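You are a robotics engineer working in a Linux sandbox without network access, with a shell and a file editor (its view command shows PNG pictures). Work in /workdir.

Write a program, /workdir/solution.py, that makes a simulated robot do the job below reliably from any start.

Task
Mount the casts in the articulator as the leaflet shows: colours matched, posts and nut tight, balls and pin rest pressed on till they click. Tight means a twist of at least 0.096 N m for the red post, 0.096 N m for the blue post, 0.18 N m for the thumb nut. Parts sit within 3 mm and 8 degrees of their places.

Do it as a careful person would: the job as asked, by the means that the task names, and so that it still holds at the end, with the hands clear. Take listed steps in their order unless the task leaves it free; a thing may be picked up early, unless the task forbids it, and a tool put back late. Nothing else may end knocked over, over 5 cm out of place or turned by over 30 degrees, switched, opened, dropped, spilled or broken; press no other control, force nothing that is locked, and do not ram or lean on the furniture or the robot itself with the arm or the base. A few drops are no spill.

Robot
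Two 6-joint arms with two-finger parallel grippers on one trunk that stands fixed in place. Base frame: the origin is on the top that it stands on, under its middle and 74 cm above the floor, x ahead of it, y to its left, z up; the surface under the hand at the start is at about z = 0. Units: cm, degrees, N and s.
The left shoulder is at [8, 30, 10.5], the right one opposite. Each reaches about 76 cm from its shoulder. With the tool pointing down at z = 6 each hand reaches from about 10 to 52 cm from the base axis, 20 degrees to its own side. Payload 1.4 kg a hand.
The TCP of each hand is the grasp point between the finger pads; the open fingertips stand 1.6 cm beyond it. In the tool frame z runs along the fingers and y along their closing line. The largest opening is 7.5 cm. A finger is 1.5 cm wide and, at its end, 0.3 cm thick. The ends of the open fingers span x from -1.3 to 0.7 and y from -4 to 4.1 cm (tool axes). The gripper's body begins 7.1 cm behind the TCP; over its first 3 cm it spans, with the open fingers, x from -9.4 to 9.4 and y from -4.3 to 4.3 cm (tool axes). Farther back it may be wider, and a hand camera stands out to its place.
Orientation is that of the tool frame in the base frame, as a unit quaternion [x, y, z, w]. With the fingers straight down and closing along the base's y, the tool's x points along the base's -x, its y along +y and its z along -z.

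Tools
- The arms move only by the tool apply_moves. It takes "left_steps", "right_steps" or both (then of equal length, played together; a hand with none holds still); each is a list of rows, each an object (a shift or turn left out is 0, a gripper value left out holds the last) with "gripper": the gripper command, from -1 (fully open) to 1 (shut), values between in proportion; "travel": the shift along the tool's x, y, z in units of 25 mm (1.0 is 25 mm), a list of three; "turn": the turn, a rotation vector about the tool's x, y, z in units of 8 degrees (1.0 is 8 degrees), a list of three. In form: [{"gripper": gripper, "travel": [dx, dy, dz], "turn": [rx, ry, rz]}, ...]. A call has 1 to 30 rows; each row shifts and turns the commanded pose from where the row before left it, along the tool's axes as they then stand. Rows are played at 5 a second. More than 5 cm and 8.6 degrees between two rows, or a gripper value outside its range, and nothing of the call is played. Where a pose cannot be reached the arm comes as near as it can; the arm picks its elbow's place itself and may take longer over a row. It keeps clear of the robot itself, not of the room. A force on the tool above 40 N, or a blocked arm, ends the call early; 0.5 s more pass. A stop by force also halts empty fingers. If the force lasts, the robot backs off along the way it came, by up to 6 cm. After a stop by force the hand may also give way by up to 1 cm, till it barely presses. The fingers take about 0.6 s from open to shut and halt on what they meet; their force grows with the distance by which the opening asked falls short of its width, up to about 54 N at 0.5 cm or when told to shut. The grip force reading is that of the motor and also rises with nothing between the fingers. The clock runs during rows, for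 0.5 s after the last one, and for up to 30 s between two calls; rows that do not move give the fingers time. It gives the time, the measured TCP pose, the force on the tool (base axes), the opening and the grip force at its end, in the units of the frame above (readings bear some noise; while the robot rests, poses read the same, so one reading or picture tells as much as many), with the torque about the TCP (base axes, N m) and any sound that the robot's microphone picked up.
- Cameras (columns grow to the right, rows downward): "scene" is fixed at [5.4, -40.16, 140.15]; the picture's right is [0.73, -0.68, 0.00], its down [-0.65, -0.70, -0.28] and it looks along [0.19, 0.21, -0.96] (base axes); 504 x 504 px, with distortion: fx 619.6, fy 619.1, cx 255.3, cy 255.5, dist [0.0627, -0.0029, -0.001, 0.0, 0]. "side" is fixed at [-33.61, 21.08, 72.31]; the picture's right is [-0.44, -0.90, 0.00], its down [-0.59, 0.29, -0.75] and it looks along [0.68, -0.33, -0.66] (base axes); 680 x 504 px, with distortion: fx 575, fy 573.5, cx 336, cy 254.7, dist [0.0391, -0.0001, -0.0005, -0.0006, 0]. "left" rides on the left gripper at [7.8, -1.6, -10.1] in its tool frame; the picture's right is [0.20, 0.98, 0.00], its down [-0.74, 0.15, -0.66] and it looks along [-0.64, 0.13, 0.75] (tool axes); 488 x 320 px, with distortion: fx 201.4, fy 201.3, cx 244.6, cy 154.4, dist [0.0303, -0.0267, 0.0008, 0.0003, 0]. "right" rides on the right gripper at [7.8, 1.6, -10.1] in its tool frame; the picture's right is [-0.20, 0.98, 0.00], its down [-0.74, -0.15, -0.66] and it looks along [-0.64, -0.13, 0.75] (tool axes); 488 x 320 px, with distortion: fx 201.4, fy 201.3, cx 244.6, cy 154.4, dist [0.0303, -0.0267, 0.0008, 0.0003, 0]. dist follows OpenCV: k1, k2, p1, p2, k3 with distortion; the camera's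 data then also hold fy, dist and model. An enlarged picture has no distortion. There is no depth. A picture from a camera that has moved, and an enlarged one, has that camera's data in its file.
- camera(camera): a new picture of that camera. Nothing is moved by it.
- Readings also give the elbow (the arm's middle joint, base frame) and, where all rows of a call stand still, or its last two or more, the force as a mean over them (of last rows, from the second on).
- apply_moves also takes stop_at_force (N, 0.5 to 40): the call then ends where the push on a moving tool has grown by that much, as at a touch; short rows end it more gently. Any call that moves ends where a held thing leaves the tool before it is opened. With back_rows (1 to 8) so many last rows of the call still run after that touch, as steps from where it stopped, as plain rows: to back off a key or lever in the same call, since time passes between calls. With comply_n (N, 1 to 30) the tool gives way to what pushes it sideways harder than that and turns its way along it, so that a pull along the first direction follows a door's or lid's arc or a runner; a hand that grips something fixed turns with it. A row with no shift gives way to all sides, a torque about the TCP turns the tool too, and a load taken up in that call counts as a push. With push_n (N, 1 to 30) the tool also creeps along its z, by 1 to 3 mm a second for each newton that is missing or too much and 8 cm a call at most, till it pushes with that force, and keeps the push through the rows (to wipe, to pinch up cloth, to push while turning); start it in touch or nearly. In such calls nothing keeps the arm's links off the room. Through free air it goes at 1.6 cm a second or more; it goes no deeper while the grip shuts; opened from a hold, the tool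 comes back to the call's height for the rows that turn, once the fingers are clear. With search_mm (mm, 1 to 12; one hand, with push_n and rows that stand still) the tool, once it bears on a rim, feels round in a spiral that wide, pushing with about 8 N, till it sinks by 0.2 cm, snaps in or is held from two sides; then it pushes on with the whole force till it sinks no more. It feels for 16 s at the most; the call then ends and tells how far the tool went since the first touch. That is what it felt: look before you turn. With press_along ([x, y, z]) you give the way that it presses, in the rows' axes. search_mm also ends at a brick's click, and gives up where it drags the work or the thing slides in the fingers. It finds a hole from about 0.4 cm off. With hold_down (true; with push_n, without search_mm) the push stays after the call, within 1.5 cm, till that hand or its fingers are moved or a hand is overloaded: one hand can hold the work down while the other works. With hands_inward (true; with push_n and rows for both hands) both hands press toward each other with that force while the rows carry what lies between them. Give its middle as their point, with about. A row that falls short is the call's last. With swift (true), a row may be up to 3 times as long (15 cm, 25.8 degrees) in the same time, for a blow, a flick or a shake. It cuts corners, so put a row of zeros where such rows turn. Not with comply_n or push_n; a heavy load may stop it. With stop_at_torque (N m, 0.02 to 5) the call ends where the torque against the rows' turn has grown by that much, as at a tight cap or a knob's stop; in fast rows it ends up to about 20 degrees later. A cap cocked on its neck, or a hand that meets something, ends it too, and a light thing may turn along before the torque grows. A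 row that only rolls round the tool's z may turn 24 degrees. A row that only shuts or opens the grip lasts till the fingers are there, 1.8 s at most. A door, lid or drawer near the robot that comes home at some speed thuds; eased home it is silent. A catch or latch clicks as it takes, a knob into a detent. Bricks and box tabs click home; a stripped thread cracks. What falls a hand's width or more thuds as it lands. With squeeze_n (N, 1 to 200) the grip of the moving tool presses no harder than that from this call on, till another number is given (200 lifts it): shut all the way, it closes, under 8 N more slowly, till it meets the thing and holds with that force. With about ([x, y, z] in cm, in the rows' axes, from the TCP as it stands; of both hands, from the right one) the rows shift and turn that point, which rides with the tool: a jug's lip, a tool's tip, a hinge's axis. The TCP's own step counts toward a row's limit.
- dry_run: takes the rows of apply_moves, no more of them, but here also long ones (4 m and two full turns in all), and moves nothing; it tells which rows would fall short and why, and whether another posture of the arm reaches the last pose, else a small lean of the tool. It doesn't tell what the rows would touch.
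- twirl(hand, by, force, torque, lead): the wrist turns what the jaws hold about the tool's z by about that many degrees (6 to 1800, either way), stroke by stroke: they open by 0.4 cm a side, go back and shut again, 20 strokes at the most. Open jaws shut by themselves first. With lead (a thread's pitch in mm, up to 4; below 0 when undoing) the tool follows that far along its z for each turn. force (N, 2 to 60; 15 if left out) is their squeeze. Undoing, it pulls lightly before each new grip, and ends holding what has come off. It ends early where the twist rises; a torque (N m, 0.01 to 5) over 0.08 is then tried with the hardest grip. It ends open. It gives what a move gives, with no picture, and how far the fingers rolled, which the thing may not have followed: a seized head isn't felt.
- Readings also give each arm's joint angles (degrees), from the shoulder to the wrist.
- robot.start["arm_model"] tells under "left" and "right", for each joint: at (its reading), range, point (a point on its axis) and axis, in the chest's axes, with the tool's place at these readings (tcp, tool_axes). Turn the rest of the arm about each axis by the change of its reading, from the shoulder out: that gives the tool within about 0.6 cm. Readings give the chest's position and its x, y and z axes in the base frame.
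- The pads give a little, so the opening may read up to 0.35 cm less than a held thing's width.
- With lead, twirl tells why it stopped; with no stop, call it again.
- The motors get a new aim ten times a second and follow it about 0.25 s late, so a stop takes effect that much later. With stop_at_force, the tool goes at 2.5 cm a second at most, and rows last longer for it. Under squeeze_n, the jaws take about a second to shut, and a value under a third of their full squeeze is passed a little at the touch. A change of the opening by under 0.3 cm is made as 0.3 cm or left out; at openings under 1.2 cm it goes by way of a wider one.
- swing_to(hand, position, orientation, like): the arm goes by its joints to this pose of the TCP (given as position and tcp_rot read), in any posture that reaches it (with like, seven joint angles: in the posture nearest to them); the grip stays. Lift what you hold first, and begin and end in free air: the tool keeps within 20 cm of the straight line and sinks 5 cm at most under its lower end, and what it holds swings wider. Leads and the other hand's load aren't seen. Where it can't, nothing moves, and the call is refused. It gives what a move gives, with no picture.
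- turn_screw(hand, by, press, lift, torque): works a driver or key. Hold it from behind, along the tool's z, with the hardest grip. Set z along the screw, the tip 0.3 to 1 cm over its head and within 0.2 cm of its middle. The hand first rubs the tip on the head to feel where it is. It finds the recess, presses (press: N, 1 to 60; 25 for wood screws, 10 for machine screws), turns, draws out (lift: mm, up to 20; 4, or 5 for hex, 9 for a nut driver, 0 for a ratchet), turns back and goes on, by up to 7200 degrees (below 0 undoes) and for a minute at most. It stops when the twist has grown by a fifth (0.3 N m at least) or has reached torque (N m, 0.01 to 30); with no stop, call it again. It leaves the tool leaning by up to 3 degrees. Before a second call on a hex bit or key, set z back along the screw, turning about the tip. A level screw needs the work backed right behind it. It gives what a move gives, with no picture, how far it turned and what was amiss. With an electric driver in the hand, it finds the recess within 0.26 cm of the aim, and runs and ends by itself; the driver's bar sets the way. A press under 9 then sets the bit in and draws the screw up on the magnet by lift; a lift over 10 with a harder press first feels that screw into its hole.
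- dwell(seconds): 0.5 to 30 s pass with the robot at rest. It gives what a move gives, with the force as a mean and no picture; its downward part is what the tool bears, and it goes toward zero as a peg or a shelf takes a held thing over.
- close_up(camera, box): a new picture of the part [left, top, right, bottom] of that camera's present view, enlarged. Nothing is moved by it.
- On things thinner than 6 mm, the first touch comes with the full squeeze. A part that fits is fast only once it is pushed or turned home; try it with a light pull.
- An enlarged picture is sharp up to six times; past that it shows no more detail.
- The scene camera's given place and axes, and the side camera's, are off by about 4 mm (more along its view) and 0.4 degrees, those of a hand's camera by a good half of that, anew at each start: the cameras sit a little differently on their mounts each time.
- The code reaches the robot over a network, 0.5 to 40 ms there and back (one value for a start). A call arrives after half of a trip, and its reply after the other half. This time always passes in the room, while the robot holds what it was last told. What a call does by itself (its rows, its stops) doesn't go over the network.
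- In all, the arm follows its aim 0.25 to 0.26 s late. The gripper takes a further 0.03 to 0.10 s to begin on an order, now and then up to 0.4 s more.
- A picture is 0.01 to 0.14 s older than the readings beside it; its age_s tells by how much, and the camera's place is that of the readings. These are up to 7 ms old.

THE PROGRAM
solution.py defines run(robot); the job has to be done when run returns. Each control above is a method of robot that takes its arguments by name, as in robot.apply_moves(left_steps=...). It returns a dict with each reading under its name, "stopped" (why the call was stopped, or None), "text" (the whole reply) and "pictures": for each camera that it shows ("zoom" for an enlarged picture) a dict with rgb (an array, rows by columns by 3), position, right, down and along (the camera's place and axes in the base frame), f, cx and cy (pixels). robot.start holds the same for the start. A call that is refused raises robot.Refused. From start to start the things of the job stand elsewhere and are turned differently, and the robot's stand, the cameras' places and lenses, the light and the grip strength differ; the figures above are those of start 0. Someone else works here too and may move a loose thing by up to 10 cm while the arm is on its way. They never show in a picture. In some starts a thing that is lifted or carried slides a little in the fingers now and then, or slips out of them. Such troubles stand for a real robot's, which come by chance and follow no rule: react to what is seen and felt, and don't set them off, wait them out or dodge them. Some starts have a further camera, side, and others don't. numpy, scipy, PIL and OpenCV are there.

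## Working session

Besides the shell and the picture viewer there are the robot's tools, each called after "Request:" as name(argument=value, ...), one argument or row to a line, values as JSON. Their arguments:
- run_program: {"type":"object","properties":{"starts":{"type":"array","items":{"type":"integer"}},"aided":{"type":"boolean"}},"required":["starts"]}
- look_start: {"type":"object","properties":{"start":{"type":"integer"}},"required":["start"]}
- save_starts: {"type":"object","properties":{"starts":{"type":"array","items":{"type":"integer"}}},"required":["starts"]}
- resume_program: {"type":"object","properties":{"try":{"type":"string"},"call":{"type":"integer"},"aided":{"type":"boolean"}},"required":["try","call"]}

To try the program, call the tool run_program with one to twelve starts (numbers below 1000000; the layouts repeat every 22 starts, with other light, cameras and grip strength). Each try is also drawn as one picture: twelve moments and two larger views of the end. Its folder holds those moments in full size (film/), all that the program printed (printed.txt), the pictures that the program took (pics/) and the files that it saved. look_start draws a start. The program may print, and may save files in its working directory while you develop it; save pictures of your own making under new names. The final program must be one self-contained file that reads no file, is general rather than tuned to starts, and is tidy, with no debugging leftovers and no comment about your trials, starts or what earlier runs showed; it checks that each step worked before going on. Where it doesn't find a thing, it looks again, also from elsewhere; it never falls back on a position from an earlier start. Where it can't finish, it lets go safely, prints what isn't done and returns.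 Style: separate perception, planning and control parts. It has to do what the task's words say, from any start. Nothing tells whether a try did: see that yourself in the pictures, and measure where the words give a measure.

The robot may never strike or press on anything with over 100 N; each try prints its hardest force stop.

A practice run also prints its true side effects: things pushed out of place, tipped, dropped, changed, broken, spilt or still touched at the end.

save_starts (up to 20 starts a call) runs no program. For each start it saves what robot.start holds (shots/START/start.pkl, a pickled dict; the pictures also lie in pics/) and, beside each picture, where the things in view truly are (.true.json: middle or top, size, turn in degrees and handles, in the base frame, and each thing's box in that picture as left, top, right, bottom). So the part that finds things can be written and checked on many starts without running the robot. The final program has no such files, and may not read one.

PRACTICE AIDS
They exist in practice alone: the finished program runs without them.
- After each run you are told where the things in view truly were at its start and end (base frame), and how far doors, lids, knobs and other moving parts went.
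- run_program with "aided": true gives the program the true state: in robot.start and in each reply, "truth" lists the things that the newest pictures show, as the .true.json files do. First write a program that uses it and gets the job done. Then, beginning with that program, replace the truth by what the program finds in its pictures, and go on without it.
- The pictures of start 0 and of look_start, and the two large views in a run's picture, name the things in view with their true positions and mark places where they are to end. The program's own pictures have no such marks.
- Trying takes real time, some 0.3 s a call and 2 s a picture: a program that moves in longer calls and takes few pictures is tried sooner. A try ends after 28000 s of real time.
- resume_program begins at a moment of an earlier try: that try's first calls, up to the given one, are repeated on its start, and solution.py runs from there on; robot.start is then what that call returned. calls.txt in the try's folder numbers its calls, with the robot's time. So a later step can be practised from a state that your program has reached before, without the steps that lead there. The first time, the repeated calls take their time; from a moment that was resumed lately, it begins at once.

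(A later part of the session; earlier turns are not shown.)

```bash
cd /workdir; cat src/c_weyes.py src/g_arm.py
```

```text
# ======================================================================================
# Perception: looking at known things
# ======================================================================================

SIDES = ("left", "right")
SURE_MATCH = 0.58
SURPRISING = 20
MAST_POSE = pose((0, 0, 9), rot(-19 * DEG * Y))
MAST = Blob(np.array([(0, 0, 2, 5.2), (0, 0, 7, 4.2)] + [(*point(MAST_POSE, k * Z), 2.2) for k in range(0, 90, 2)]))


class Eyes:
    """Takes enlarged pictures, fits the things in them and hands the result to the belief."""

    def __init__(self, robot, belief):
        self.robot, self.belief = robot, belief
        self.lenses = {name: Picture(robot.start["pictures"][name]) for name in SIDES + ("scene",)}
        self.openings = {side: robot.start[f"{side}_grip_width"] for side in SIDES}
        self.viewpoints, self.random = {}, np.random.default_rng(0)
        belief.put("scene camera", None, self.lenses["scene"].read_pose, spread((0.35, 0.35, 0.6), 0.35))
        for side in SIDES:
            mount = inverse(reading_pose(robot.start, side)) @ self.lenses[side].read_pose
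            belief.put(f"{side} camera", side, mount, spread((0.22, 0.22, 0.3), 0.3))

    def picture(self, camera, points, margin):
        """An enlarged picture around points of the room, with a margin in cm."""
        lens = self.lenses[camera]
        seen = carry(inverse(self.belief.pose(f"{camera} camera")), points)
        pixels = lens.project(seen).clip(0, lens.size)
        reach = (pixels.max(0) - pixels.min(0)) / 2 + margin * lens.focal / max(np.median(seen[:, 2]), 5)
        half = lens.size / 2 * np.clip((2 * reach / lens.size).max(), 1 / 6, 0.995)
        middle = np.clip((pixels.max(0) + pixels.min(0)) / 2, half + 0.1, lens.size - half - 0.1)
        reply = self.robot.close_up(camera=camera, box=np.r_[middle - half, middle + half].tolist())
        return Picture(reply["pictures"]["zoom"])

    def whole_picture(self, camera):
        reply = self.robot.close_up(camera=camera, box=[0, 0, *self.lenses[camera].size.tolist()])
        return Picture(reply["pictures"]["zoom"])

    def look(self, camera, names, focus=None):
        """Look at the named things, or at points of them; returns how well each one matched."""
        if focus is None:
            focus = np.vstack([carry(self.belief.pose(n), SHAPES[n].corners) for n in names])
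        doubt = np.sqrt(self.belief.expect(names, f"{camera} camera")[1].diagonal().reshape(-1, 6)[:, :3].sum(1).max())
        return self.study(self.picture(camera, focus, 0.7 + 2.5 * doubt), camera, names)

    def see_fingers(self, side):
        """Learn how a hand's camera sits on its mount from where the fingertips show."""
        belief, frame, shape = self.belief, f"{side} camera", fingertips(self.openings[side])
        picture = self.picture(side, carry(belief.pose(side), shape.points), 1.0)
        poses, covariance = belief.expect([side], frame)
        fit, = fit_shapes(picture, [shape], poses, covariance + spread(0.15, 0.3), groups=[[0]])
        finding = side, frame, fit.pose, np.linalg.inv(spread(0.07, 1.5)), np.zeros(6)
        if fit.match > SURE_MATCH and belief.surprise(*finding) < SURPRISING:
            belief.absorb([finding])
        return fit

    def arms_in(self, camera):
        """What hides things from a camera: the arms' shapes, with their poses in its frame."""
        back = inverse(self.belief.pose(f"{camera} camera"))
        shapes = [(hand_shape(self.openings[side]), back @ self.belief.pose(side)) for side in SIDES]
        shapes.append((MAST, back))
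        for side, hand in self.belief.hands.items():
            if side != camera:
                balls = arm_balls(hand, side, hand.joints, self.openings[side])
                shapes.append((Blob(balls[(balls[:, 3] > 1.4) | (balls[:, 3] == 0.9)] + (0, 0, 0, 0.3)), back))
        return shapes

    def study(self, picture, camera, names):
        fits = self.fit(picture, camera, names)
        self.absorb(camera, fits, names[0])
        return fits

    def fit(self, picture, camera, names):
        """Fit the named things, and the other parts in view, to a picture."""
        belief, frame = self.belief, f"{camera} camera"
        back = inverse(belief.pose(frame))
        known = {n: back @ belief.pose(n) for n in belief.known(SHAPES)}
        fitted = [n for n, T in known.items() if n in names or n not in SCENERY and shows(picture, SHAPES[n], T)]
        fitted = sorted(fitted, key=lambda n: (n not in names, -SHAPES[n].radius))[:max(len(names), 7)]
        others = self.arms_in(camera) + [(SHAPES[n], T) for n, T in known.items() if n not in fitted]
        shapes, (poses, covariance) = [SHAPES[n] for n in fitted], belief.expect(fitted, frame)
        covariance = covariance + block_diag(*map(leeway, shapes, poses))
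        named = [k for k, n in enumerate(fitted) if n in names]
        groups = [[k for k, n in enumerate(fitted) if belief.root(n) != camera]] + [[k] for k in named]
        best = None
        for widen, scatter in self._searches(covariance):
            doubt = widen ** 2 * covariance
            start = scatter * self.random.multivariate_normal(np.zeros(len(doubt)), doubt, check_valid="ignore", method="eigh")
            fits = fit_shapes(picture, shapes, poses, doubt, others, groups, start)
            score = sum(f.length * (f.match - 0.3) for f in fits) / (1 + 0.04 * widen)
            if best is None or score > best[0]:
                best = score, fits
            if all(best[1][k].match > SURE_MATCH or best[1][k].length < 12 * (k > 0) for k in named):
                break
        return dict(zip(fitted, best[1]))

    @staticmethod
    def _searches(covariance):
        """For each search in turn: how much wider than the doubt it is, and how far off it sets out."""
        turn = np.sqrt(covariance.diagonal().reshape(-1, 6)[:, 3:].sum(1).max())
        count = 10 if turn > 4.5 * DEG else 3 if turn > 3 * DEG else 0
        return [(1, 0), (3, 0)] + [(1, 0.8)] * count

    def absorb(self, camera, fits, subject):
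        """Hand fits to the belief. Like views err alike, so each thing has an image that is a little off it.

        A surprising fit counts only for the subject of the look and for things that plainly match.
        """
        belief, frame, findings = self.belief, f"{camera} camera", {}
        fits = {name: fit for name, fit in fits.items() if fit.good}
        for name, fit in fits.items():
            image, eye = f"{name} as {camera} sees it", inverse(fit.pose)[:3, 3]
            if image not in belief.frames:
                belief.put(image, name, np.eye(4), np.zeros((6, 6)))
            change = norm(eye - self.viewpoints.get(image, -1e3 * eye)) / norm(eye - SHAPES[name].centre)
            self.viewpoints[image] = eye
            offness = np.linalg.inv(fit.information / 4 + np.linalg.inv(leeway(SHAPES[name], fit.pose)))
            belief.fade(image, 0.97 * np.exp(-change / 0.6), offness)
            findings[name] = image, frame, fit.pose, fit.information, fit.gradient
        for name, fit in fits.items():
            plain = fit.match > SURE_MATCH and (name == subject or belief.frames[name].parent is None and fit.length > 8)
            for size in 0.05 * 1.6 ** np.arange(8):
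                if belief.surprise(*findings[name]) < SURPRISING:
                    break
                if not plain:
                    del findings[name]
                    break
                if belief.frames[name].parent or lies(belief.pose(name)):
                    belief.loosen(name, spread(size, 12 * size))
                else:
                    belief.stir(name, size, 4 * size)
                if camera in SIDES and belief.frames[name].parent is None:
                    belief.shake(camera, size)
        if findings:
            belief.absorb(list(findings.values()))


def leeway(shape, T):
    """How far off a shape at the pose T in a camera's frame may seem to be; most of all in its distance."""
    sight = inverse(T)[:3, 3] - shape.centre
    covariance = spread(0.06, 0.07 / shape.radius / DEG)
    covariance[:3, :3] += np.outer(sight, sight) * (0.06 / shape.radius) ** 2
    about_centre = adjoint(pose(shape.centre))
    return about_centre @ covariance @ about_centre.T


def shows(picture, shape, T):
    corners = carry(T, shape.corners[::3])
    return (picture.inside(picture.project(corners)) & (corners[:, 2] > 3)).mean() > 0.15


# ======================================================================================
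# Control: moving one arm
# ======================================================================================

FRICTION = np.array([0.15, 0.33, 0.33, 0.33, 0.22, 0.18]) * DEG
STIFFNESS = np.array([80, 80, 80, 10, 10, 10]) * 100.0


class Trouble(Exception):
    """A step that did not work out."""


class Halted(Trouble):
    """The robot kept an arm from coming nearer to its own body."""


class Unseen(Trouble):
    """A thing is not where it was believed to be."""

    def __init__(self, name):
        super().__init__(f"the {name} is not where it was")
        self.name = name


def rows_between(A, B, shift=4.8, turn=8.4 * DEG):
    """Rows of apply_moves that take the commanded pose from A to B."""
    distance, angle = gap(A, B)
    way = between(A, B, np.linspace(0, 1, int(max(distance / shift, angle / turn)) + 2))
    return [{"travel": (s[:3] / 2.5).tolist(), "turn": (s[3:] / (8 * DEG)).tolist()}
            for s in step_of(inverse(way[:-1]) @ way[1:])]


class Arm:
    """Moves one hand to true poses, in spite of the errors of its readings and of friction."""

    def __init__(self, robot, side, belief, eyes, guard):
        self.robot, self.side, self.belief, self.eyes, self.guard = robot, side, belief, eyes, guard
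        self.hand = belief.hands[side]
        self.chain, self.reading = self.hand.chain, robot.start
        self.aim, self.droop = reading_pose(robot.start, side), np.zeros(6)
        self.aim_known = self.leaning = False

    @property
    def pose(self):
        return self.hand.pose

    @property
    def opening(self):
        return self.reading[f"{self.side}_grip_width"]

    @property
    def force(self):
        return np.array(self.reading.get(f"{self.side}_mean force", self.reading[f"{self.side}_contact_force"]))

    @property
    def twist(self):
        """The torque about the upright that works against a clockwise turn, with the joints' friction in it."""
        return self.reading[f"{self.side}_wrist_torque"][2]

    def call(self, control, **arguments):
        try:
            self.reading = getattr(self.robot, control)(**arguments)
        except self.robot.Refused as refusal:
            self.lose_aim()
            raise Trouble(f"the robot refused a move: {refusal}") from refusal
        for side in SIDES:
            self.belief.follow(side, self.reading)
            self.eyes.openings[side] = self.reading[f"{side}_grip_width"]
        if self.reading["stopped"] or "out of reach" in self.reading["text"]:
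            self.lose_aim()
        if "left the tool" in (self.reading["stopped"] or ""):
            raise Trouble(f"a part slipped out of the {self.side} hand")
        leant, self.leaning = self.leaning, " leant on " in self.reading["text"]
        if self.leaning and not leant:
            raise Trouble(f"the {self.side} arm touched something")
        short = re.search(r"short by ([\d.]+) cm and ([\d.]+) deg", self.reading["text"])
        if short and "would meet" in self.reading["text"]:
            self.guard.note_halt(self.hand.joints, self.opening)
            raise Halted(f"the {self.side} arm came too near to the robot")
        if short and (float(short[1]) > 1 or float(short[2]) > 4):
            raise Trouble(f"the {self.side} arm fell {short[0]}rees")
        return self.reading

    def lose_aim(self):
        """After a stop or a control that moves by itself, the commanded pose is only roughly known."""
        self.aim, self.aim_known = self.chain.forward(self.hand.joints + self.droop), False

    def regain_aim(self):
        if not self.aim_known:
            self.aim = self.chain.forward(self.chain.within(self.hand.joints + self.droop))
            with contextlib.suppress(Trouble):
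                self.call("swing_to", hand=self.side, position=self.aim[:3, 3].tolist(),
                          orientation=Rotation.from_matrix(self.aim[:3, :3]).as_quat().tolist(),
                          like=self.reading[f"{self.side}_joint angles"])
                self.aim_known = not self.reading["stopped"]

    def command(self, postures, gripper=None):
        """Command these postures one after the other."""
        aims = [self.aim, *self.chain.forward(self.chain.within(np.array(postures)))]
        rows = [(row, b) for a, b in zip(aims, aims[1:]) for row in rows_between(a, b)]
        for first in range(0, len(rows), 30):
            steps = [row if gripper is None else dict(row, gripper=gripper) for row, _ in rows[first:first + 30]]
            self.aim = aims[-1]
            if self.call("apply_moves", **{f"{self.side}_steps": steps})["stopped"]:
                raise Trouble(f"the {self.side} arm was {self.reading['stopped']}")

    def _postures(self, way):
        """The postures for true poses that lead on from here in small steps."""
        postures, slack = self.hand.joints_for(way)
        if slack.min() < -5 * DEG or np.abs(np.diff(postures, axis=0, prepend=[self.hand.joints])).max() > 25 * DEG:
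            raise Trouble(f"the {self.side} arm does not reach there")
        return postures

    def _lead(self, goal):
        """The readings at which the joints are truly at goal, and how far the command must lead them."""
        way = goal - self.hand.joints - self.hand.play
        goal = goal - np.clip(self.hand.play - 5 * way, -self.hand.PLAY, self.hand.PLAY)
        return goal, self.droop + np.clip(2.3 * (goal - self.hand.joints), -FRICTION, FRICTION)

    def travel(self, route, opening=None):
        """Follow a route of postures through free air."""
        self.regain_aim()
        way = np.vstack([route[:1]] + [joint_way(a, b, 0.5)[1:] for a, b in zip(route, route[1:])])
        poses = self.chain.forward(way)
        steps = step_of(inverse(poses[:-1]) @ poses[1:])
        effort = np.r_[0, np.cumsum(np.maximum(norm(steps[:, :3]) / 4.2, norm(steps[:, 3:]) / (7.6 * DEG)) + 1e-6)]
        paces = np.convolve(np.ones(int(effort[-1]) + 1), (0.3, 0.4, 0.3))
        marks = np.cumsum(paces) * effort[-1] / paces.sum()
        postures = np.array([np.interp(marks, effort, column) for column in way.T]).T
        lead = self.droop + np.clip(np.diff(postures, axis=0, prepend=way[:1]), -FRICTION, FRICTION)
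        self.command(postures + lead, None if opening is None else gripper_value(opening))

    def glide(self, T, pace=1.0, learn=True):
        """Move straight to the true pose T, by pace cm a row at most."""
        distance, angle = gap(self.pose, T)
        count = int(max(distance / pace, angle / (4 * DEG))) + 1
        way = self._postures(between(self.pose, T, np.arange(1, count + 1) / count))
        goal, lead = self._lead(way[-1])
        self.command(way + (goal - way[-1]) + lead)
        if learn:
            self.droop += 0.45 * np.clip(goal - self.hand.joints, -0.6 * DEG, 0.6 * DEG)

    def _give(self, joints, at, force):
        """How far the command must lie beyond postures for a point of the tool to push down with a force."""
        return -force * self.chain.rates(joints + self.hand.joint_errors(joints), at)[..., 2, :] / STIFFNESS

    def trace(self, way, push=0.0):
        """Follow true poses that lie a row apart, pushing down with a force."""
        postures = self._postures(way)
        lead = self.droop + np.clip(2 * np.diff(postures, axis=0), -FRICTION, FRICTION)
        self.command(postures[1:] + lead + self._give(postures[1:], (0, 0, 0), push))

    def bear_down(self, T, at, force):
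        """Aim at the true pose T, and so far beyond it that a point of the tool pushes down with that force."""
        joints = self.hand.joints_for(T)[0]
        self.command([joints + self.droop + self._give(joints, at, force)] * 2)

    def settle(self, T, at=(0, 0, 0), within=(0.06, 0.15), tries=5, pace=1.0):
        """Glide till a point of the tool is where T puts it, within a level and an upright tolerance."""
        for _ in range(tries):
            miss = point(T, at) - point(self.pose, at)
            if norm(miss[:2]) < within[0] and abs(miss[2]) < within[1] and gap(self.pose, T)[1] < 0.8 * DEG:
                return
            self.glide(T, pace)

    def fingers(self, opening, **options):
        return self.call("apply_moves", **{f"{self.side}_steps": [{"gripper": gripper_value(opening)}]}, **options)


def gripper_value(opening):
    return float(np.clip(1 - 2 * opening / FULL_OPENING, -1, 1))
```

```bash
cd /workdir; cat src/b_things.py; cat dev/trf.py dev/x6.py dev/x3.py dev/fake.py dev/t13.py; cat build.py
```

```text
def key_block(z, colour):
    return prism(mirrored((0.85, -0.9), (1.35, 0.9)), z, z + 0.6, colour, top=0.12)


def base_shape():
    plates = [prism(outline, 0.3, 1.5, "grey", 0.1, 0.1)
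              for outline in (rectangle(-7.4, 7.4, 4.1, 7.5, 0.8), rectangle(-3.2, 3.2, -8.8, 4.4, 1.2))]
    studs = [prism(circle(0.3, x, 5.8), 1.5, 2.7, "grey", 0.08) for x in (-5.5, 5.5)]
    discs = [Mark(circle(1.3, x, 5.8), 1.5, colour) for x, colour in ((-5.5, "red"), (5.5, "blue"))]
    return Shape(plates + studs + [key_block(1.5, "grey"), prism(circle(0.5, 0, -6.8), 1.5, 2.2, "grey", 0.12)], discs)


def post_shape(colour):
    return Shape([prism(circle(0.9), 0, 6.75, colour), prism(circle(0.44), 6.75, 8.8, "grey", 0.12)])


def ball_shape(colour):
    return Shape([prism(circle(0.89), 0.03, 1.3, colour)], [Mark(circle(0.57), 0.03, colour, -1)], (1.88 * Z, 0.7))


def plate_shape(colour, top):
    return Shape([prism(circle(2.8), 0, 0.97, colour), top], [Mark(mirrored((0, -2.52), (0.42, -1.79)), 1.0, "white")])


def upper_arm_shape():
    sockets = [prism(rectangle(x, x + 2.57, 4.5, 7.07, 0.25), 0, 1.58, "black") for x in (-6.8, 4.23)]
    bars = [prism(rectangle(-1.19, 1.19, -5.77, 4.6), 0.36, 1.18, "grey"),
            prism(rectangle(-4.23, 4.23, 4.6, 6.96), 0.36, 1.18, "grey")]
    holes = [Mark(circle(0.35), 1.18, "black"), Mark(circle(0.34, 0, -6.8), 1.58, "black")]
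    return Shape(sockets + bars + [prism(circle(1.08, 0, -6.8), 0, 1.58, "grey")], holes)


CAST = mirrored((1.27, -2.8), (2.64, -1.19), (3.33, 1.77), (2.635, 2.79))
TEETH = mirrored((0.8, -2.0), (2.0, -1.2), (2.7, 0.2), (3.05, 1.7), (2.8, 2.2))
BITE = mirrored((0, -2.74), (1.45, -2.37), (2.7, -1.14), (3.3, 1.05), (3.04, 1.55), (0, 2.35))
SHAPES = {
    "base": base_shape(),
    "board": Shape([prism(rectangle(-7.5, 7.5, -2.4, 2.4), 0, 0.8, "white"), prism(circle(1.1, 5.2), 0.8, 4.2, "white")],
                   [Mark(circle(0.46, 5.2), 4.2, "grey")]),
    "red post": post_shape("red"),
    "blue post": post_shape("blue"),
    "beam": Shape([prism(rectangle(-6.82, 6.82, -1.1, 1.1, 0.52), 0, 0.95, "grey")],
                  [Mark(circle(0.51, x), 0.97, "black") for x in (-5.5, 5.5)]),
    "red ball": ball_shape("red"),
    "blue ball": ball_shape("blue"),
    "green plate": plate_shape("green", key_block(0.99, "green")),
    "pin rest": Shape([prism(circle(1.5), 0, 1.12, "white")], [Mark(circle(0.5), 1.2, "grey")]),
    "lower cast": Shape([prism(inset(CAST, 0.08), 0, 1.2, "white"), prism(CAST, 1.2, 2.28, "yellow"),
                         prism(TEETH, 2.27, 3.75, "yellow", drawn=False)]),
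    "wax bite": Shape([prism(BITE, 0, 0.97, "pink")], [Mark(inset(BITE, 0.24), 0.97, "pink")]),
    "upper cast": Shape([prism(TEETH, -0.05, 1.31, "slate", drawn=False), prism(CAST, 1.3, 2.6, "slate"),
                         prism(inset(CAST, 0.03), 2.6, 3.68, "white"), key_block(3.69, "white")]),
    "orange plate": plate_shape("orange", prism(circle(0.29), 0.97, 3.0, "grey", 0.08)),
    "upper arm": upper_arm_shape(),
    "incisal pin": Shape([prism(circle(0.3), 0, 10.0, "grey"), prism(circle(0.71), 10.0, 11.58, "grey")]),
    "thumb nut": Shape([prism(circle(1.38), 0.55, 1.56, "black"), prism(circle(0.8), 0, 0.55, "black", drawn=False)],
                       [Mark(circle(0.42), 1.62, "black")]),
    "leaflet": Shape([prism(rectangle(-21, 21, 0, 30.3), -0.4, 0, "paper")]),
    "wax box": Shape([prism(rectangle(-9, 9, -4.5, 4.5), 0, 4, "red")], [Mark(rectangle(-9, 9, -4.5, -0.6), 4, "white")]),
    "putty tub": Shape([prism(circle(4.5), 0, 1.3, "white"), prism(circle(4.5), 1.3, 5.8, "blue", 0.4),
                        prism(circle(4.1), 5.8, 7.5, "blue")]),
}
SCENERY = ("leaflet", "wax box", "putty tub")
IN_BOARD = {"red post": pose((-5.2, 0, 0.8)), "blue post": pose((0, 0, 0.8)), "incisal pin": pose((5.2, 0, 1.2))}
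ROUND_PARTS = {"red post", "blue post", "red ball", "blue ball", "pin rest", "incisal pin", "thumb nut", "putty tub"}


def lies(T):
    return abs(T[2, 2]) < 0.45


def lying_pose(name, x, y, yaw, nod=0):
    """A round part on its side, with its middle over (x, y) and its top towards yaw, dipped by nod degrees."""
    shape = SHAPES[name]
    T = pose((x, y, 0), rot(yaw * Z) @ rot((nod + (87.6 if name == "incisal pin" else 90)) * DEG * Y)) @ pose(-shape.centre)
    return shifted(T, -carry(T, shape.corners)[:, 2].min() * Z)


def stances(name):
    """The ways in which a thing may rest on the table, with its middle over the origin."""
    upright = pose(rotation=rot(60 * DEG * X * (name == "leaflet")))
    upright = shifted(upright, -point(upright, SHAPES[name].centre) * (1, 1, 0))
    lying = lying_pose(name, 0, 0, 0)
    if "ball" in name:
        return [lying, lying_pose(name, 0, 0, 0, 17), upright]
    return [lying] if name == "incisal pin" else [lying, upright] if "post" in name else [upright]


def fingertips(opening):
    """The ends of the fingers, as their hand's camera sees them."""
    def solid(side, *rings, drawn=True):
        return Solid(np.array([level(rectangle(back, front, *sorted(side * (opening / 2 + np.array(across)))), z)
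                               for z, back, front, across in rings]), "black", drawn)

    tip = (-1.0, -2.46, 0.67, (0, 0.63)), (0.14, -1.7, 0.52, (0, 0.39)), (1.46, -0.5, 0.57, (0, 0.26))
    root = [(z, -3.5, 0.7, (-0.1, 1.2)) for z in (-3.0, -0.9)]
    return Shape([solid(side, *rings, drawn=rings is tip) for side in (1, -1) for rings in (tip, root)])


def hand_shape(opening, margin=0.2):
    """The fingers and the hand's body, a little enlarged: they hide what is behind them."""
    def finger(side):
        rings = [level(rectangle(left - margin, 0.55 + margin,
                                 *sorted((side * (opening / 2 - margin / 2), side * (opening / 2 + thick + margin)))), z)
                 for z, left, thick in ((-4.7, -9.4, 2.4), (1.6 + margin, -1.0, 0.3))]
        return Solid(np.array(rings), "black", drawn=False)

    return Shape([finger(1), finger(-1), prism(rectangle(-9.4, 1, -6.5, 6.5), -8, -4.5, "black")])
def _tpos(name):
    t=Spy.truth.get(name); return None if t is None else np.array(t['centre'][:2])
_search=Finder.search; _confirm=Finder.confirm; _efit=Eyes.fit; NOTE=[]
def efit(s,pic,cam,names):
    f=_efit(s,pic,cam,names); fr=sys._getframe(1)
    if fr.f_code.co_name=='confirm': NOTE.append('row %.2f m%.2f l%.0f'%(fr.f_locals['row'][0],f[names[0]].match,f[names[0]].length))
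    return f
Eyes.fit=efit
_sus=View.suspects
def sus(s,probes,spots,yaws):
    r=_sus(s,probes,spots,yaws); fr=sys._getframe(1)
    if fr.f_code.co_name=='confirm': NOTE.append('best %.2f'%(r[0,0] if len(r) else 0)+(str(s.by_colour(probes,r[0])) if len(r) else ''))
    elif fr.f_code.co_name=='search' and len(fr.f_locals['names'])<4:
        p=_tpos(fr.f_locals['name'])
        if p is not None:
            g=grid_of([p-1.5,p+1.5],.3); sc=max(s.score(probes,g,y).max() for y in yaws)
            log('      at truth',fr.f_locals['name'],'shows %.2f score %.2f'%(s.shows(level(p[None],0)+probes.points).mean(),sc),'top',r[0] if len(r) else None)
    return r
View.suspects=sus
def confirm(s,camera,name,stance,row,table):
    NOTE.clear(); r=_confirm(s,camera,name,stance,row,table); p=_tpos(name); d=-1 if p is None else norm(row[1:3]-p)
    if r!=(d<3) and d>=0 or os.environ.get('ALL'): log('      confirm',camera,name,'%s off %.1f score %.2f'%('FALSE' if r else 'MISSED',d,row[0]),NOTE)
    return r
Finder.confirm=confirm
def run(robot):
    job=Job(Spy(robot))
    for f in __import__('glob').glob(f'/workdir/shots/{start_number()}/pics/*.true.json'):
        for t in json.load(open(f))['things']: Spy.truth.setdefault(SHORT.get(t['name'],t['name']),t)
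    try: job.survey()
    except Trouble as e: print(e)
def run(robot):
    robot=Spy(robot); J=Bench(robot); seed_from_truth(J,start_number()); D={'start':robot.start,'truth0':dict(Spy.truth)}
    def full(c):
        w,h=J.eyes.lenses[c].size; return robot.close_up(camera=c,box=[0,0,int(w),int(h)])['pictures']['zoom']
    D['first']=full('scene')
    for a in J.arms.values(): J.park(a)
    D['parked']=a.reading; D['over']=full('scene'); D['tiles']={}
    for i in range(6):
        for j in range(6):
            D['tiles'][i,j]=robot.close_up(camera='scene',box=[84*j,84*i,84*j+84,84*i+84])['pictures']['zoom']
    D['truth']=dict(Spy.truth); D['hand']=[]
    for side,s in(('left',1),('right',-1)):
        arm=J.arms[side]
        for tg in((20,0,0),(38,s*30,0)):
            q=J.planner.viewpoint(side,np.array(tg,float),0,18)
            if q is not None:
                try: J.go(arm,q); D['hand'].append((side,full(side),arm.reading))
                except Trouble as e: log(e)
        J.park(arm)
    pickle.dump(D,open('data.pkl','wb'))
from env import *
FAKES=[0,1,4,5,12,15,20]
def undist(p):
    K=np.array([[p['f'],0,p['cx']-.5],[0,p.get('fy',p['f']),p['cy']-.5],[0,0,1]]); K2=K.copy(); K2[1,1]=K2[0,0]
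    return dict(p,rgb=cv2.undistort(p['rgb'],K,np.array(p.get('dist',[0]*5),float),None,K2))
def crop(p,box,size):
    """emulated close_up of the pinhole picture p, whose f is `scale` times the lens's"""
    k=size[0]/(box[2]-box[0]); s=p.get('scale',1); q=k/s
    M=np.array([[q,0,(0.5*q-.5)-box[0]*k],[0,q,(0.5*q-.5)-box[1]*k]])
    src=p['rgb'] if q>.7 else cv2.GaussianBlur(p['rgb'],(0,0),.4/q)
    return dict(p,rgb=cv2.warpAffine(src,M,tuple(size),flags=cv2.INTER_LINEAR),f=p['f']*q,cx=p['cx']*q-box[0]*k,cy=p['cy']*q-box[1]*k)
class Fake:
    def __init__(s,n):
        s.D=D=pickle.load(open(f'/workdir/runs/028_start{n}/data.pkl','rb')); s.start=D['start']; s.n=n; s.shots=0
        o=D['over']; cache=f'/workdir/runs/028_start{n}/even.npy'
        if os.path.exists(cache):
            D.pop('tiles'); s.views={'scene':dict(o,rgb=np.load(cache),f=o['f']*6,cx=o['cx']*6,cy=o['cy']*6,scale=6)}; return
        big=np.zeros((3024,3024,3),np.uint8); f=o['f']*6; cx,cy=o['cx']*6,o['cy']*6
        for t in D.pop('tiles').values():
            k=f/t['f']; M=np.array([[k,0,cx-.5-k*(t['cx']-.5)],[0,k,cy-.5-k*(t['cy']-.5)]])
            assert np.allclose(t['along'],o['along'],atol=2e-3)
            x0,y0=max(int(M[0,2])-6,0),max(int(M[1,2])-6,0); M[:,2]-=(x0,y0); v=big[y0:y0+530,x0:x0+530]
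            w=cv2.warpAffine(t['rgb'],M,v.shape[1::-1],borderMode=cv2.BORDER_REPLICATE); m=cv2.warpAffine(np.ones((504,504),np.uint8),M,v.shape[1::-1],flags=cv2.INTER_NEAREST)>0
            ref=cv2.warpAffine(o['rgb'],np.array([[6,0,2.5-x0],[0,6,2.5-y0]],float),v.shape[1::-1],borderMode=cv2.BORDER_REPLICATE)
            g=np.median((ref[m].astype(np.float32)+2)/(w[m]+2.),0); w=(w*g).clip(0,255).astype(np.uint8)
            m|=v.sum(2)==0; v[m]=w[m]
        s.views={'scene':dict(o,rgb=big,f=f,cx=cx,cy=cy,scale=6)}; np.save(cache,big)
    def close_up(s,camera,box):
        s.shots+=1
        if camera=='scene' and box[2]-box[0]>503: return {'pictures':{'zoom':s.D['over']}}
        return {'pictures':{'zoom':crop(s.views[camera],box,s.start['pictures'][camera]['rgb'].shape[1::-1])}}
    def bench(s,reading=None):
        J=Bench(s); r=reading or s.D['parked']
        for k in SIDES: J.belief.follow(k,r)
        Spy.truth={}
        for f in glob.glob(f'/workdir/shots/{s.n}/pics/*.true.json'):
            for t in json.load(open(f))['things']: Spy.truth.setdefault(SHORT.get(t['name'],t['name']),t)
        Spy.truth.update(s.D['truth']); return J
from fake import *
A=[]
_fit=Eyes.fit
def fit(s,pic,cam,names):
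    f=_fit(s,pic,cam,names); fr=sys._getframe(1).f_locals; n=names[0]; row=fr['row']; tr=Spy.truth.get(n)
    T=s.belief.pose(cam+' camera')@f[n].pose; y=np.arctan2(T[1,2],T[0,2]) if lies(T) and n!='leaflet' else yaw_of(T)
    ok='?' if tr is None or n=='leaflet' else 'F' if norm(row[1:3]-tr['centre'][:2])>3 else 'T' if (abs(wrap((y-tr['yaw']*DEG)*(1+(n=='beam'))))<.3 and lies(T)==(tr['tilt']>45)) or (n in ROUND_PARTS and tr['tilt']<45) else 'y'
    A.append((n,ok,row[0],np.average([f[k].match for k in names],weights=[f[k].length+1e-6 for k in names]),fr['fitness'].min(),L)); return f
Eyes.fit=fit
for L in [int(a) for a in sys.argv[1:]] or FAKES:
    r=Fake(L); J=r.bench(); t=time.process_time()
    names=[n for n in SHAPES if n not in IN_BOARD]
    lost=J.finder.search('scene',names); row=[]
    for n in J.belief.known(SHAPES):
        if n not in Spy.truth or n=='leaflet': continue
        T=J.belief.pose(n); tr=Spy.truth[n]; d=point(T,SHAPES[n].centre)[:2]-tr['centre'][:2]
        if n=='base': d0=d
        dy=wrap((np.arctan2(T[1,2],T[0,2]) if lies(T) else yaw_of(T))-tr['yaw']*DEG)/DEG
        if n in ROUND_PARTS and not lies(T): dy=0
        if n=='beam': dy=(dy+90)%180-90
        if norm(d-d0)>.6 or abs(dy)>5: row.append(n+' %.1f,%.1f,%.0f'%(*d,dy))
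    print(L,'lost',[(n,np.round(Spy.truth[n]['centre'][:2]).tolist() if n in Spy.truth else None) for n in lost],'%.0fs %d shots'%(time.process_time()-t,r.shots),'cam',step_of(inverse(J.eyes.lenses['scene'].read_pose)@J.belief.pose('scene camera'))/U6,'OFF',row,'gone',J.finder.gone([n for n in J.belief.known(SHAPES) if n not in IN_BOARD]),flush=True)
for n in SHAPES:
    rows=sorted([a for a in A if a[0]==n],key=lambda a:(a[1],-a[2]-a[3]))
    if rows: print('%12s'%n,' '.join(f'{a[1]}{a[2]*100:.0f}/{a[3]*100:.0f}/{a[4]*100:.0f}' for k,a in enumerate(rows) if a[1] in 'T?' or sum(b[1]==a[1] for b in rows[:k])<4))
"""build.py [dev file ...]: concatenates src (and dev tails) into solution.py"""
import glob,sys
text=''.join(open(f).read() for f in sorted(glob.glob('/workdir/src/*.py')))
for f in sys.argv[1:]: text+='\n\n'+open(f'/workdir/dev/{f}.py').read()
compile(text,'solution.py','exec')
open('/workdir/solution.py','w').write(text); print(len(text.splitlines()),'lines')
```

```bash
cd /workdir; sed -n 1,210p src/c_belief.py | grep -n -A1 "def \|^class " | grep -v '^--' | cut -c1-170; cat dev/spy.py | head -60; cat dev/tr.py
```

```text
8:def spread(shift, turn):
9-    """The covariance of a small step with these standard deviations (cm; degrees)."""
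13:def reading_pose(reading, side):
14-    return pose(reading[f"{side}_position"], Rotation.from_quat(reading[f"{side}_tcp_rot"]).as_matrix())
17:def read_joints(chain, reading, side):
18-    """An arm's joint angles; the tool's pose tells them more finely than their own readings do."""
23:class HandError:
24-    """How a hand's true pose differs from its reading.
34:    def __init__(self, chain, at, joints):
35-        self.chain, self.at, self.values = chain, at, np.zeros(len(self.PRIOR))
40:    def footing(self):
41-        return shifted(turned(np.eye(4), rot(np.r_[self.values[3:5], 0]), self.chain.foot), self.values[:3])
43:    def joint_errors(self, joints):
44-        offsets, give, wander = self.values[5:].reshape(3, 6)
47:    def true_pose(self, joints):
48-        return self.footing @ self.chain.forward(joints + self.joint_errors(joints))
50:    def joints_for(self, T):
51-        """The joint readings at which the hand is truly at T, and the room left in their range."""
57:    def pose(self):
58-        return self.true_pose(self.joints + self.play)
60:    def slope(self):
61-        """How a step of the true pose, in its own axes, depends on the values."""
70:class Frame:
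71-    """A thing or a camera: its pose in its parent's frame, and its place in the covariance."""
77:class Belief:
78-    """A Kalman filter over frames that hang on the room (None), on a hand or on each other."""
80:    def __init__(self):
81-        self.covariance = np.zeros((0, 0))
84:    def _grow(self, count):
85-        self.covariance = np.pad(self.covariance, (0, count))
88:    def _reset(self, at, covariance):
89-        self.covariance[at], self.covariance[:, at] = 0, 0
92:    def add_hand(self, side, chain, reading):
93-        hand = self.hands[side] = HandError(chain, self._grow(len(HandError.PRIOR)), read_joints(chain, reading, side))
96:    def put(self, name, parent, T, covariance):
97-        """Say anew where a frame is in its parent, forgetting what was known of it."""
102:    def lose(self, name):
103-        """Forget where a thing is. Till it is found again it lies far under the floor, with all that rides on it."""
106:    def known(self, names):
107-        return [name for name in names if self.pose(name)[2, 3] > -100]
109:    def loosen(self, name, covariance):
110-        at = self.frames[name].at
113:    def _fade(self, at, kept, covariance):
114-        self.covariance[at] *= kept
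118:    def fade(self, name, kept, covariance):
119-        """Let a frame's small offset from its parent partly give way to a new, unknown one."""
124:    def stir(self, name, shift, turn):
125-        """Allow for a slide and a spin of a thing on what it rests on (cm; degrees)."""
129:    def shake(self, side, turn):
130-        """Allow for a bend of each joint of an arm by about this many degrees."""
134:    def hang(self, name, parent):
135-        """Let a frame ride with another parent from now on."""
142:    def follow(self, side, reading):
143-        """Take a hand's new reading."""
153:    def root(self, name):
154-        """The hand that a frame rides with, or None."""
157:    def pose(self, name):
158-        if name is None or name in self.hands:
162:    def _slope(self, name):
163-        slope = np.zeros((6, len(self.covariance)))
172:    def relative(self, name, other):
173-        """A frame's pose in another, and how a step of it depends on the filter's state."""
177:    def expect(self, names, other):
178-        """The poses of frames in another, and their joint covariance."""
182:    def surprise(self, name, other, T, information, gradient):
183-        """A finding's squared distance from what was expected, in standard deviations."""
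188:    def absorb(self, findings):
189-        """Take in findings (name, other frame, pose in it, information, gradient)."""
208:    def insist(self, name, other, T, shift, turn):
209-        """Take in that a frame is at T in another, within these deviations (cm; degrees)."""
# ---- dev harness
import pickle, time, os, json, sys, types
np.set_printoptions(precision=2,suppress=True,linewidth=200)
LONG={'base':'articulator base','beam':'cross beam','green plate':'green mounting plate','orange plate':'orange mounting plate','red ball':'red hinge ball','blue ball':'blue hinge ball','board':'parts board','putty tub':'putty base tub'}
SHORT={v:k for k,v in LONG.items()}
U6=np.r_[1,1,1,DEG,DEG,DEG]
class Spy:
    n=0; t=0; truth={}; pics=0
    def __init__(s,robot): s.__dict__['r']=robot; s.__dict__['start']=robot.start; s.__dict__['Refused']=robot.Refused; Spy.note(robot.start)
    def proxy(s,start): s.__dict__['start']=start; return s
    @staticmethod
    def note(r):
        Spy.t=r.get('time_s',Spy.t)
        for t in r.get('truth') or []: Spy.truth[SHORT.get(t['name'],t['name'])]=t
    def __getattr__(s,name):
        def f(**k):
            Spy.n+=1; r=getattr(s.r,name)(**k); Spy.note(r)
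            extra={a:b for a,b in r.items() if not(a.startswith(('left_','right_','chest')) or a in('text','pictures','time_s','truth') or 'joints allow' in a or b is None)}
            if extra and name not in('camera','close_up'): log('    >',name,extra)
            return r
        return f
def log(*a):
    with open('log.txt','a') as f: print(f'[{Spy.n} {Spy.t:.0f}s]',*a,file=f)
def truth_pose(n,t=None):
    t=t or Spy.truth[n]; R=rot(t['yaw']*DEG*Z)
    if t['tilt']>45: R=R@rot(90*DEG*Y)
    return pose(np.array(t['centre'])-R@SHAPES[n].centre,R)
def overlay(pic,items,others=(),up=2):
    im=cv2.resize(pic.rgb[:,:,::-1].astype(np.uint8),None,fx=up,fy=up,interpolation=cv2.INTER_CUBIC)
    for k,(s,T) in enumerate(items):
        o=visible_outline(pic,s,T,items[:k]+items[k+1:]+list(others))
        for p,r in zip(o.pixels,o.rim): cv2.circle(im,tuple(np.round(((p+.5)*up-.5)*16).astype(int)),9,(0,255,0) if r else (0,255,255),-1,cv2.LINE_AA,4)
    return im
_study=Eyes.study
def study(self,picture,camera,names):
    _reg(); os.makedirs('looks',exist_ok=True); b=self.belief; fr=camera+' camera'
    state=pickle.dumps((b,self.openings,self.viewpoints)); before={n:b.relative(n,fr)[0] for n in b.frames if n in SHAPES}
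    t=time.process_time(); fits=_study(self,picture,camera,names); t=time.process_time()-t
    log(f'    look {camera[0]}',' | '.join(f"{n} m{f.match:.2f} l{f.length:.0f} d{norm(point(f.pose,SHAPES[n].centre)-point(before[n],SHAPES[n].centre)):.2f}" for n,f in fits.items() if n in names or n=='base'))
    back=inverse(b.pose(fr))
    cv2.imwrite(f'looks/{Spy.n:04d}.png',picture.rgb[:,:,::-1].astype(np.uint8))
    pickle.dump(dict(state=state,camera=camera,names=names,fits=fits,focal=picture.focal,centre=picture.centre,read=picture.read_pose,truth=dict(Spy.truth),hands=self.arms_in(camera),after={n:back@b.pose(n) for n in before}),open(f'looks/{Spy.n:04d}.pkl','wb'))
    return fits
Eyes.study=study
def _reg():
    m=types.ModuleType('sol'); m.__dict__.update(globals()); sys.modules['sol']=m
    for v in list(globals().values()):
        if isinstance(v,type) and v.__module__ in(__name__,'sol'): v.__module__='sol'
class Pk(pickle.Pickler):
    def persistent_id(s,o): return 'robot' if isinstance(o,Spy) else None
def checkpoint(job,tag):
    _reg()
    for l in job.bench.eyes.lenses.values(): l._gradients={}
    Pk(open(f'cp_{tag}.pkl','wb')).dump((job,Spy.n,Spy.truth)); log('CHECKPOINT',tag,'call',Spy.n)
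def restore(robot,path):
    _reg()
    u=type('U',(pickle.Unpickler,),{'persistent_load':lambda s,p:robot})(open(path,'rb'))
    job,Spy.n,Spy.truth=u.load(); return job
def seed_from_truth(job,start):
    import glob
import traceback
DEPTH=[0]
def brief(v):
    if isinstance(v,(Arm,)): return v.side
    if isinstance(v,Step): return v.name
    if isinstance(v,Grip): return 'grip(tilt %.0f%s)'%(np.arccos(-v.pose[2,2].clip(-1,1))/DEG*np.sign(v.pose[2,0]+1e-9),' skew %.0f'%(v.skew/DEG) if v.skew else '')
    if isinstance(v,Leg): return f'leg({v.side} {brief(v.grip)} {v.goal[:3,3]} c{v.cost:.1f} {"last" if v.last else "relay"})'
    if isinstance(v,(float,np.floating)): return '%.2f'%v
    if isinstance(v,(list,tuple)): return '['+', '.join(map(brief,v))+']'
    if isinstance(v,(str,int,bool,Trouble)) or v is None: return str(v)
    return '.'
def traced(cls,name,after=None,quiet=False):
    f=getattr(cls,name)
    def g(self,*a,**k):
        if not quiet: log('|'*DEPTH[0]+name,*map(brief,a))
        DEPTH[0]+=1
        try: r=f(self,*a,**k)
        except Trouble as e:
            if not hasattr(e,'told'): e.told=1; log('|'*DEPTH[0]+'TROUBLE in',name,':',e,'@',[x.name for x in traceback.extract_tb(e.__traceback__) if x.name!='g'])
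            raise
        finally: DEPTH[0]-=1
        if after:
            try: after(self,r,*a,**k)
            except KeyError: pass
        return r
    setattr(cls,name,g)
def seat_err(J,name):
    t=Spy.truth[name]; B=truth_pose('base'); B[2,3]=0; s=[s for s in STEPS if s.name==name][0]
    c=point(inverse(B),t['centre']); T=J.belief.relative(name,'base')[0]
    log(f"   = {name}: true xy {c[:2]-s.seat[:2]-SHAPES[name].centre[:2]} z {t['foot_top_z']} yaw {wrap((t['yaw']-Spy.truth['base']['yaw'])*DEG)/DEG:.0f} tilt {t['tilt']} | belief {T[:3,3]-s.seat} yaw {yaw_of(T)/DEG:.1f} tilt {np.arccos(min(1,T[2,2]))/DEG:.1f}")
def _glide(arm,r,T,*a,**k):
    if k.get('learn')==False: log('   glide: miss',arm.pose[:3,3]-T[:3,3],'F',arm.force,*[(Spy.truth[n]['foot_top_z'][0],Spy.truth[n]['tilt']) for n in SHAPES if n in Spy.truth and arm.belief.root(n)==arm.side])
traced(Arm,'glide',_glide,True)
traced(Arm,'fingers',lambda arm,r,*a,**k:log('   fingers',arm.opening,r[arm.side+'_gripper_force'],k),True)
traced(Planner,'next_leg',lambda s,r,*a:log('   plan',brief(r),s.parking[0]/DEG),True); traced(Planner,'sweep',lambda s,r,*a:log('   sweep',brief(r)),True)
traced(Bench,'place',lambda J,r,step:step.name=='thumb nut' and log('PLACED nut'),True)
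traced(Bench,'calibrate',lambda J,r,arm:log('   cal',arm.hand.values[:3],arm.hand.values[3:11]/DEG,'mount',J.belief.frames[arm.side+' camera'].pose[:3,3]))
traced(Bench,'reach_for',lambda J,r,arm,name,grip,lift:errs(J,name),True)
traced(Bench,'take',lambda J,r,arm,step,grip:log('   in hand',step_of(J.belief.frames[step.name].pose@grip.pose)/U6))
traced(Bench,'line_up',lambda J,r,arm,name,onto,goal,h:seat_err(J,name),True)
traced(Bench,'lower',lambda J,r,arm,step,goal:seat_err(J,step.name))
traced(Bench,'set_down',lambda J,r,arm,name,T:errs(J,name)); traced(Bench,'leave',lambda J,r,name,leg:errs(J,name),True)
traced(Bench,'sink',lambda J,r,arm,step,g,aside:log('   sank to %.2f'%r,aside,*([Spy.truth[step.name]['foot_top_z'][0],Spy.truth[step.name]['tilt']] if step.name in Spy.truth else [])),True)
traced(Bench,'astray',lambda J,r,step:log('   astray %.2f %.2f %.1f'%(r[0],r[1],r[2]/DEG)),True)
def _tyaw(): return '%.0f'%(wrap((Spy.truth['upper cast']['yaw']-Spy.truth['base']['yaw'])*DEG)/DEG)
traced(Screwing,'stroke',lambda S,r,a,b,sq=200,push=0:log(f'   stroke {(b-a)/DEG:.0f} sq {sq} push {push} Tz {r:.3f} togo {S.to_go/TURN:.2f}',Spy.truth.get(S.name,{}).get('foot_top_z'),*([_tyaw()] if S.name=='thumb nut' else [])),True)
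traced(StackScrewing,'stack_yaw',lambda S,r:log('   stack yaw %.1f true'%(r/DEG),_tyaw()),True)
traced(StackScrewing,'off_centre',lambda S,r:[log('   off centre',S.belief.pose('base')[:3,:3].T@r)]+[seat_err(S.bench,n) for n in ('upper arm','orange plate')],True)
traced(Bench,'press',lambda J,r,step:seat_err(J,step.name)); traced(Arm,'bear_down',lambda arm,r,T,at,f:log('   bear',f,point(arm.pose,at)-point(T,at),arm.force),True); traced(Screwing,'run',lambda S,r:seat_err(S.bench,S.name))
traced(Bench,'slide_base',lambda J,r,leg:errs(J,'base')); traced(Bench,'find'); traced(Bench,'sight',None,True); traced(Bench,'check_seated',None,True)
traced(Finder,'search',lambda s,r,camera,names:log('   search',camera,len(names),'lost',r),True)
traced(Finder,'gone',lambda s,r,names:r and log('   gone',r),True)
traced(Eyes,'see_fingers',lambda s,r,side:log('   fingers seen m%.2f'%r.match,s.belief.frames[side+' camera'].pose[:3,3]),True); traced(Bench,'inspect'); traced(Guard,'note_halt',lambda s,r,*a:log('   halts',[h[1] for h in s.halts]),True)
traced(Job,'recover'); traced(Job,'attempt',None,True)
def look_at(J,tag):
    p=J.eyes.picture('scene',carry(J.belief.pose('base'),np.array([[-8,-9,0],[8,9,14],[8,-9,0],[-8,9,14.]])),1); cv2.imwrite(f'scene_{tag}.png',p.rgb[:,:,::-1].astype(np.uint8))
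def _done(job,r,step):
    checkpoint(job,STEPS.index(step)+1); log('DONE',step.name,'cpu %.0f'%time.process_time(),time.strftime('%H:%M')); seat_err(job.bench,step.name)
traced(Job,'do',_done); traced(Job,'survey',lambda job,r:checkpoint(job,0))
def _sur(b,r,name,*a):
    if r>SURPRISING: log('     surprise',name,'%.0f'%r)
traced(Belief,'surprise',_sur,True)
_run=run
def run(robot):
    try: _run(Spy(robot)); log('END')
    except Exception: log('CRASH',traceback.format_exc()); raise
def go_on(robot,path,upto=99):
    job=restore(Spy(robot),path)
    try:
        for step in STEPS[len(job.done):upto]: job.do(step)
    except Trouble as e: log('STOPPED',e)
    except Exception: log('CRASH',traceback.format_exc()); raise
    job.withdraw(); log('END')
```

```bash
cd /workdir; python3 - <<'E'
import cv2,numpy as np,glob,os
L=[0,1,2,3,4,5,50,51,8,9,10,11,12,13,14,15,16,17,18,19,20,21]
print(sorted(os.listdir('shots')))
ims=[]
for n in L:
    f=glob.glob(f'shots/{n}/pics/*scene.png')
    if not f: print('no',n); continue
    im=cv2.resize(cv2.imread(f[0]),(330,330),interpolation=cv2.INTER_AREA); cv2.putText(im,str(n),(5,20),0,.7,(0,0,255),2); ims.append(im)
while len(ims)%6: ims.append(ims[0]*0)
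cv2.imwrite('pics/m1.png',np.vstack([np.hstack(ims[i:i+6]) for i in range(0,len(ims),6)]))
E
```

```text
['0', '1', '10', '11', '12', '13', '14', '15', '16', '17', '18', '19', '2', '20', '21', '22', '23', '29', '3', '4', '5', '50', '51', '8', '9']
```

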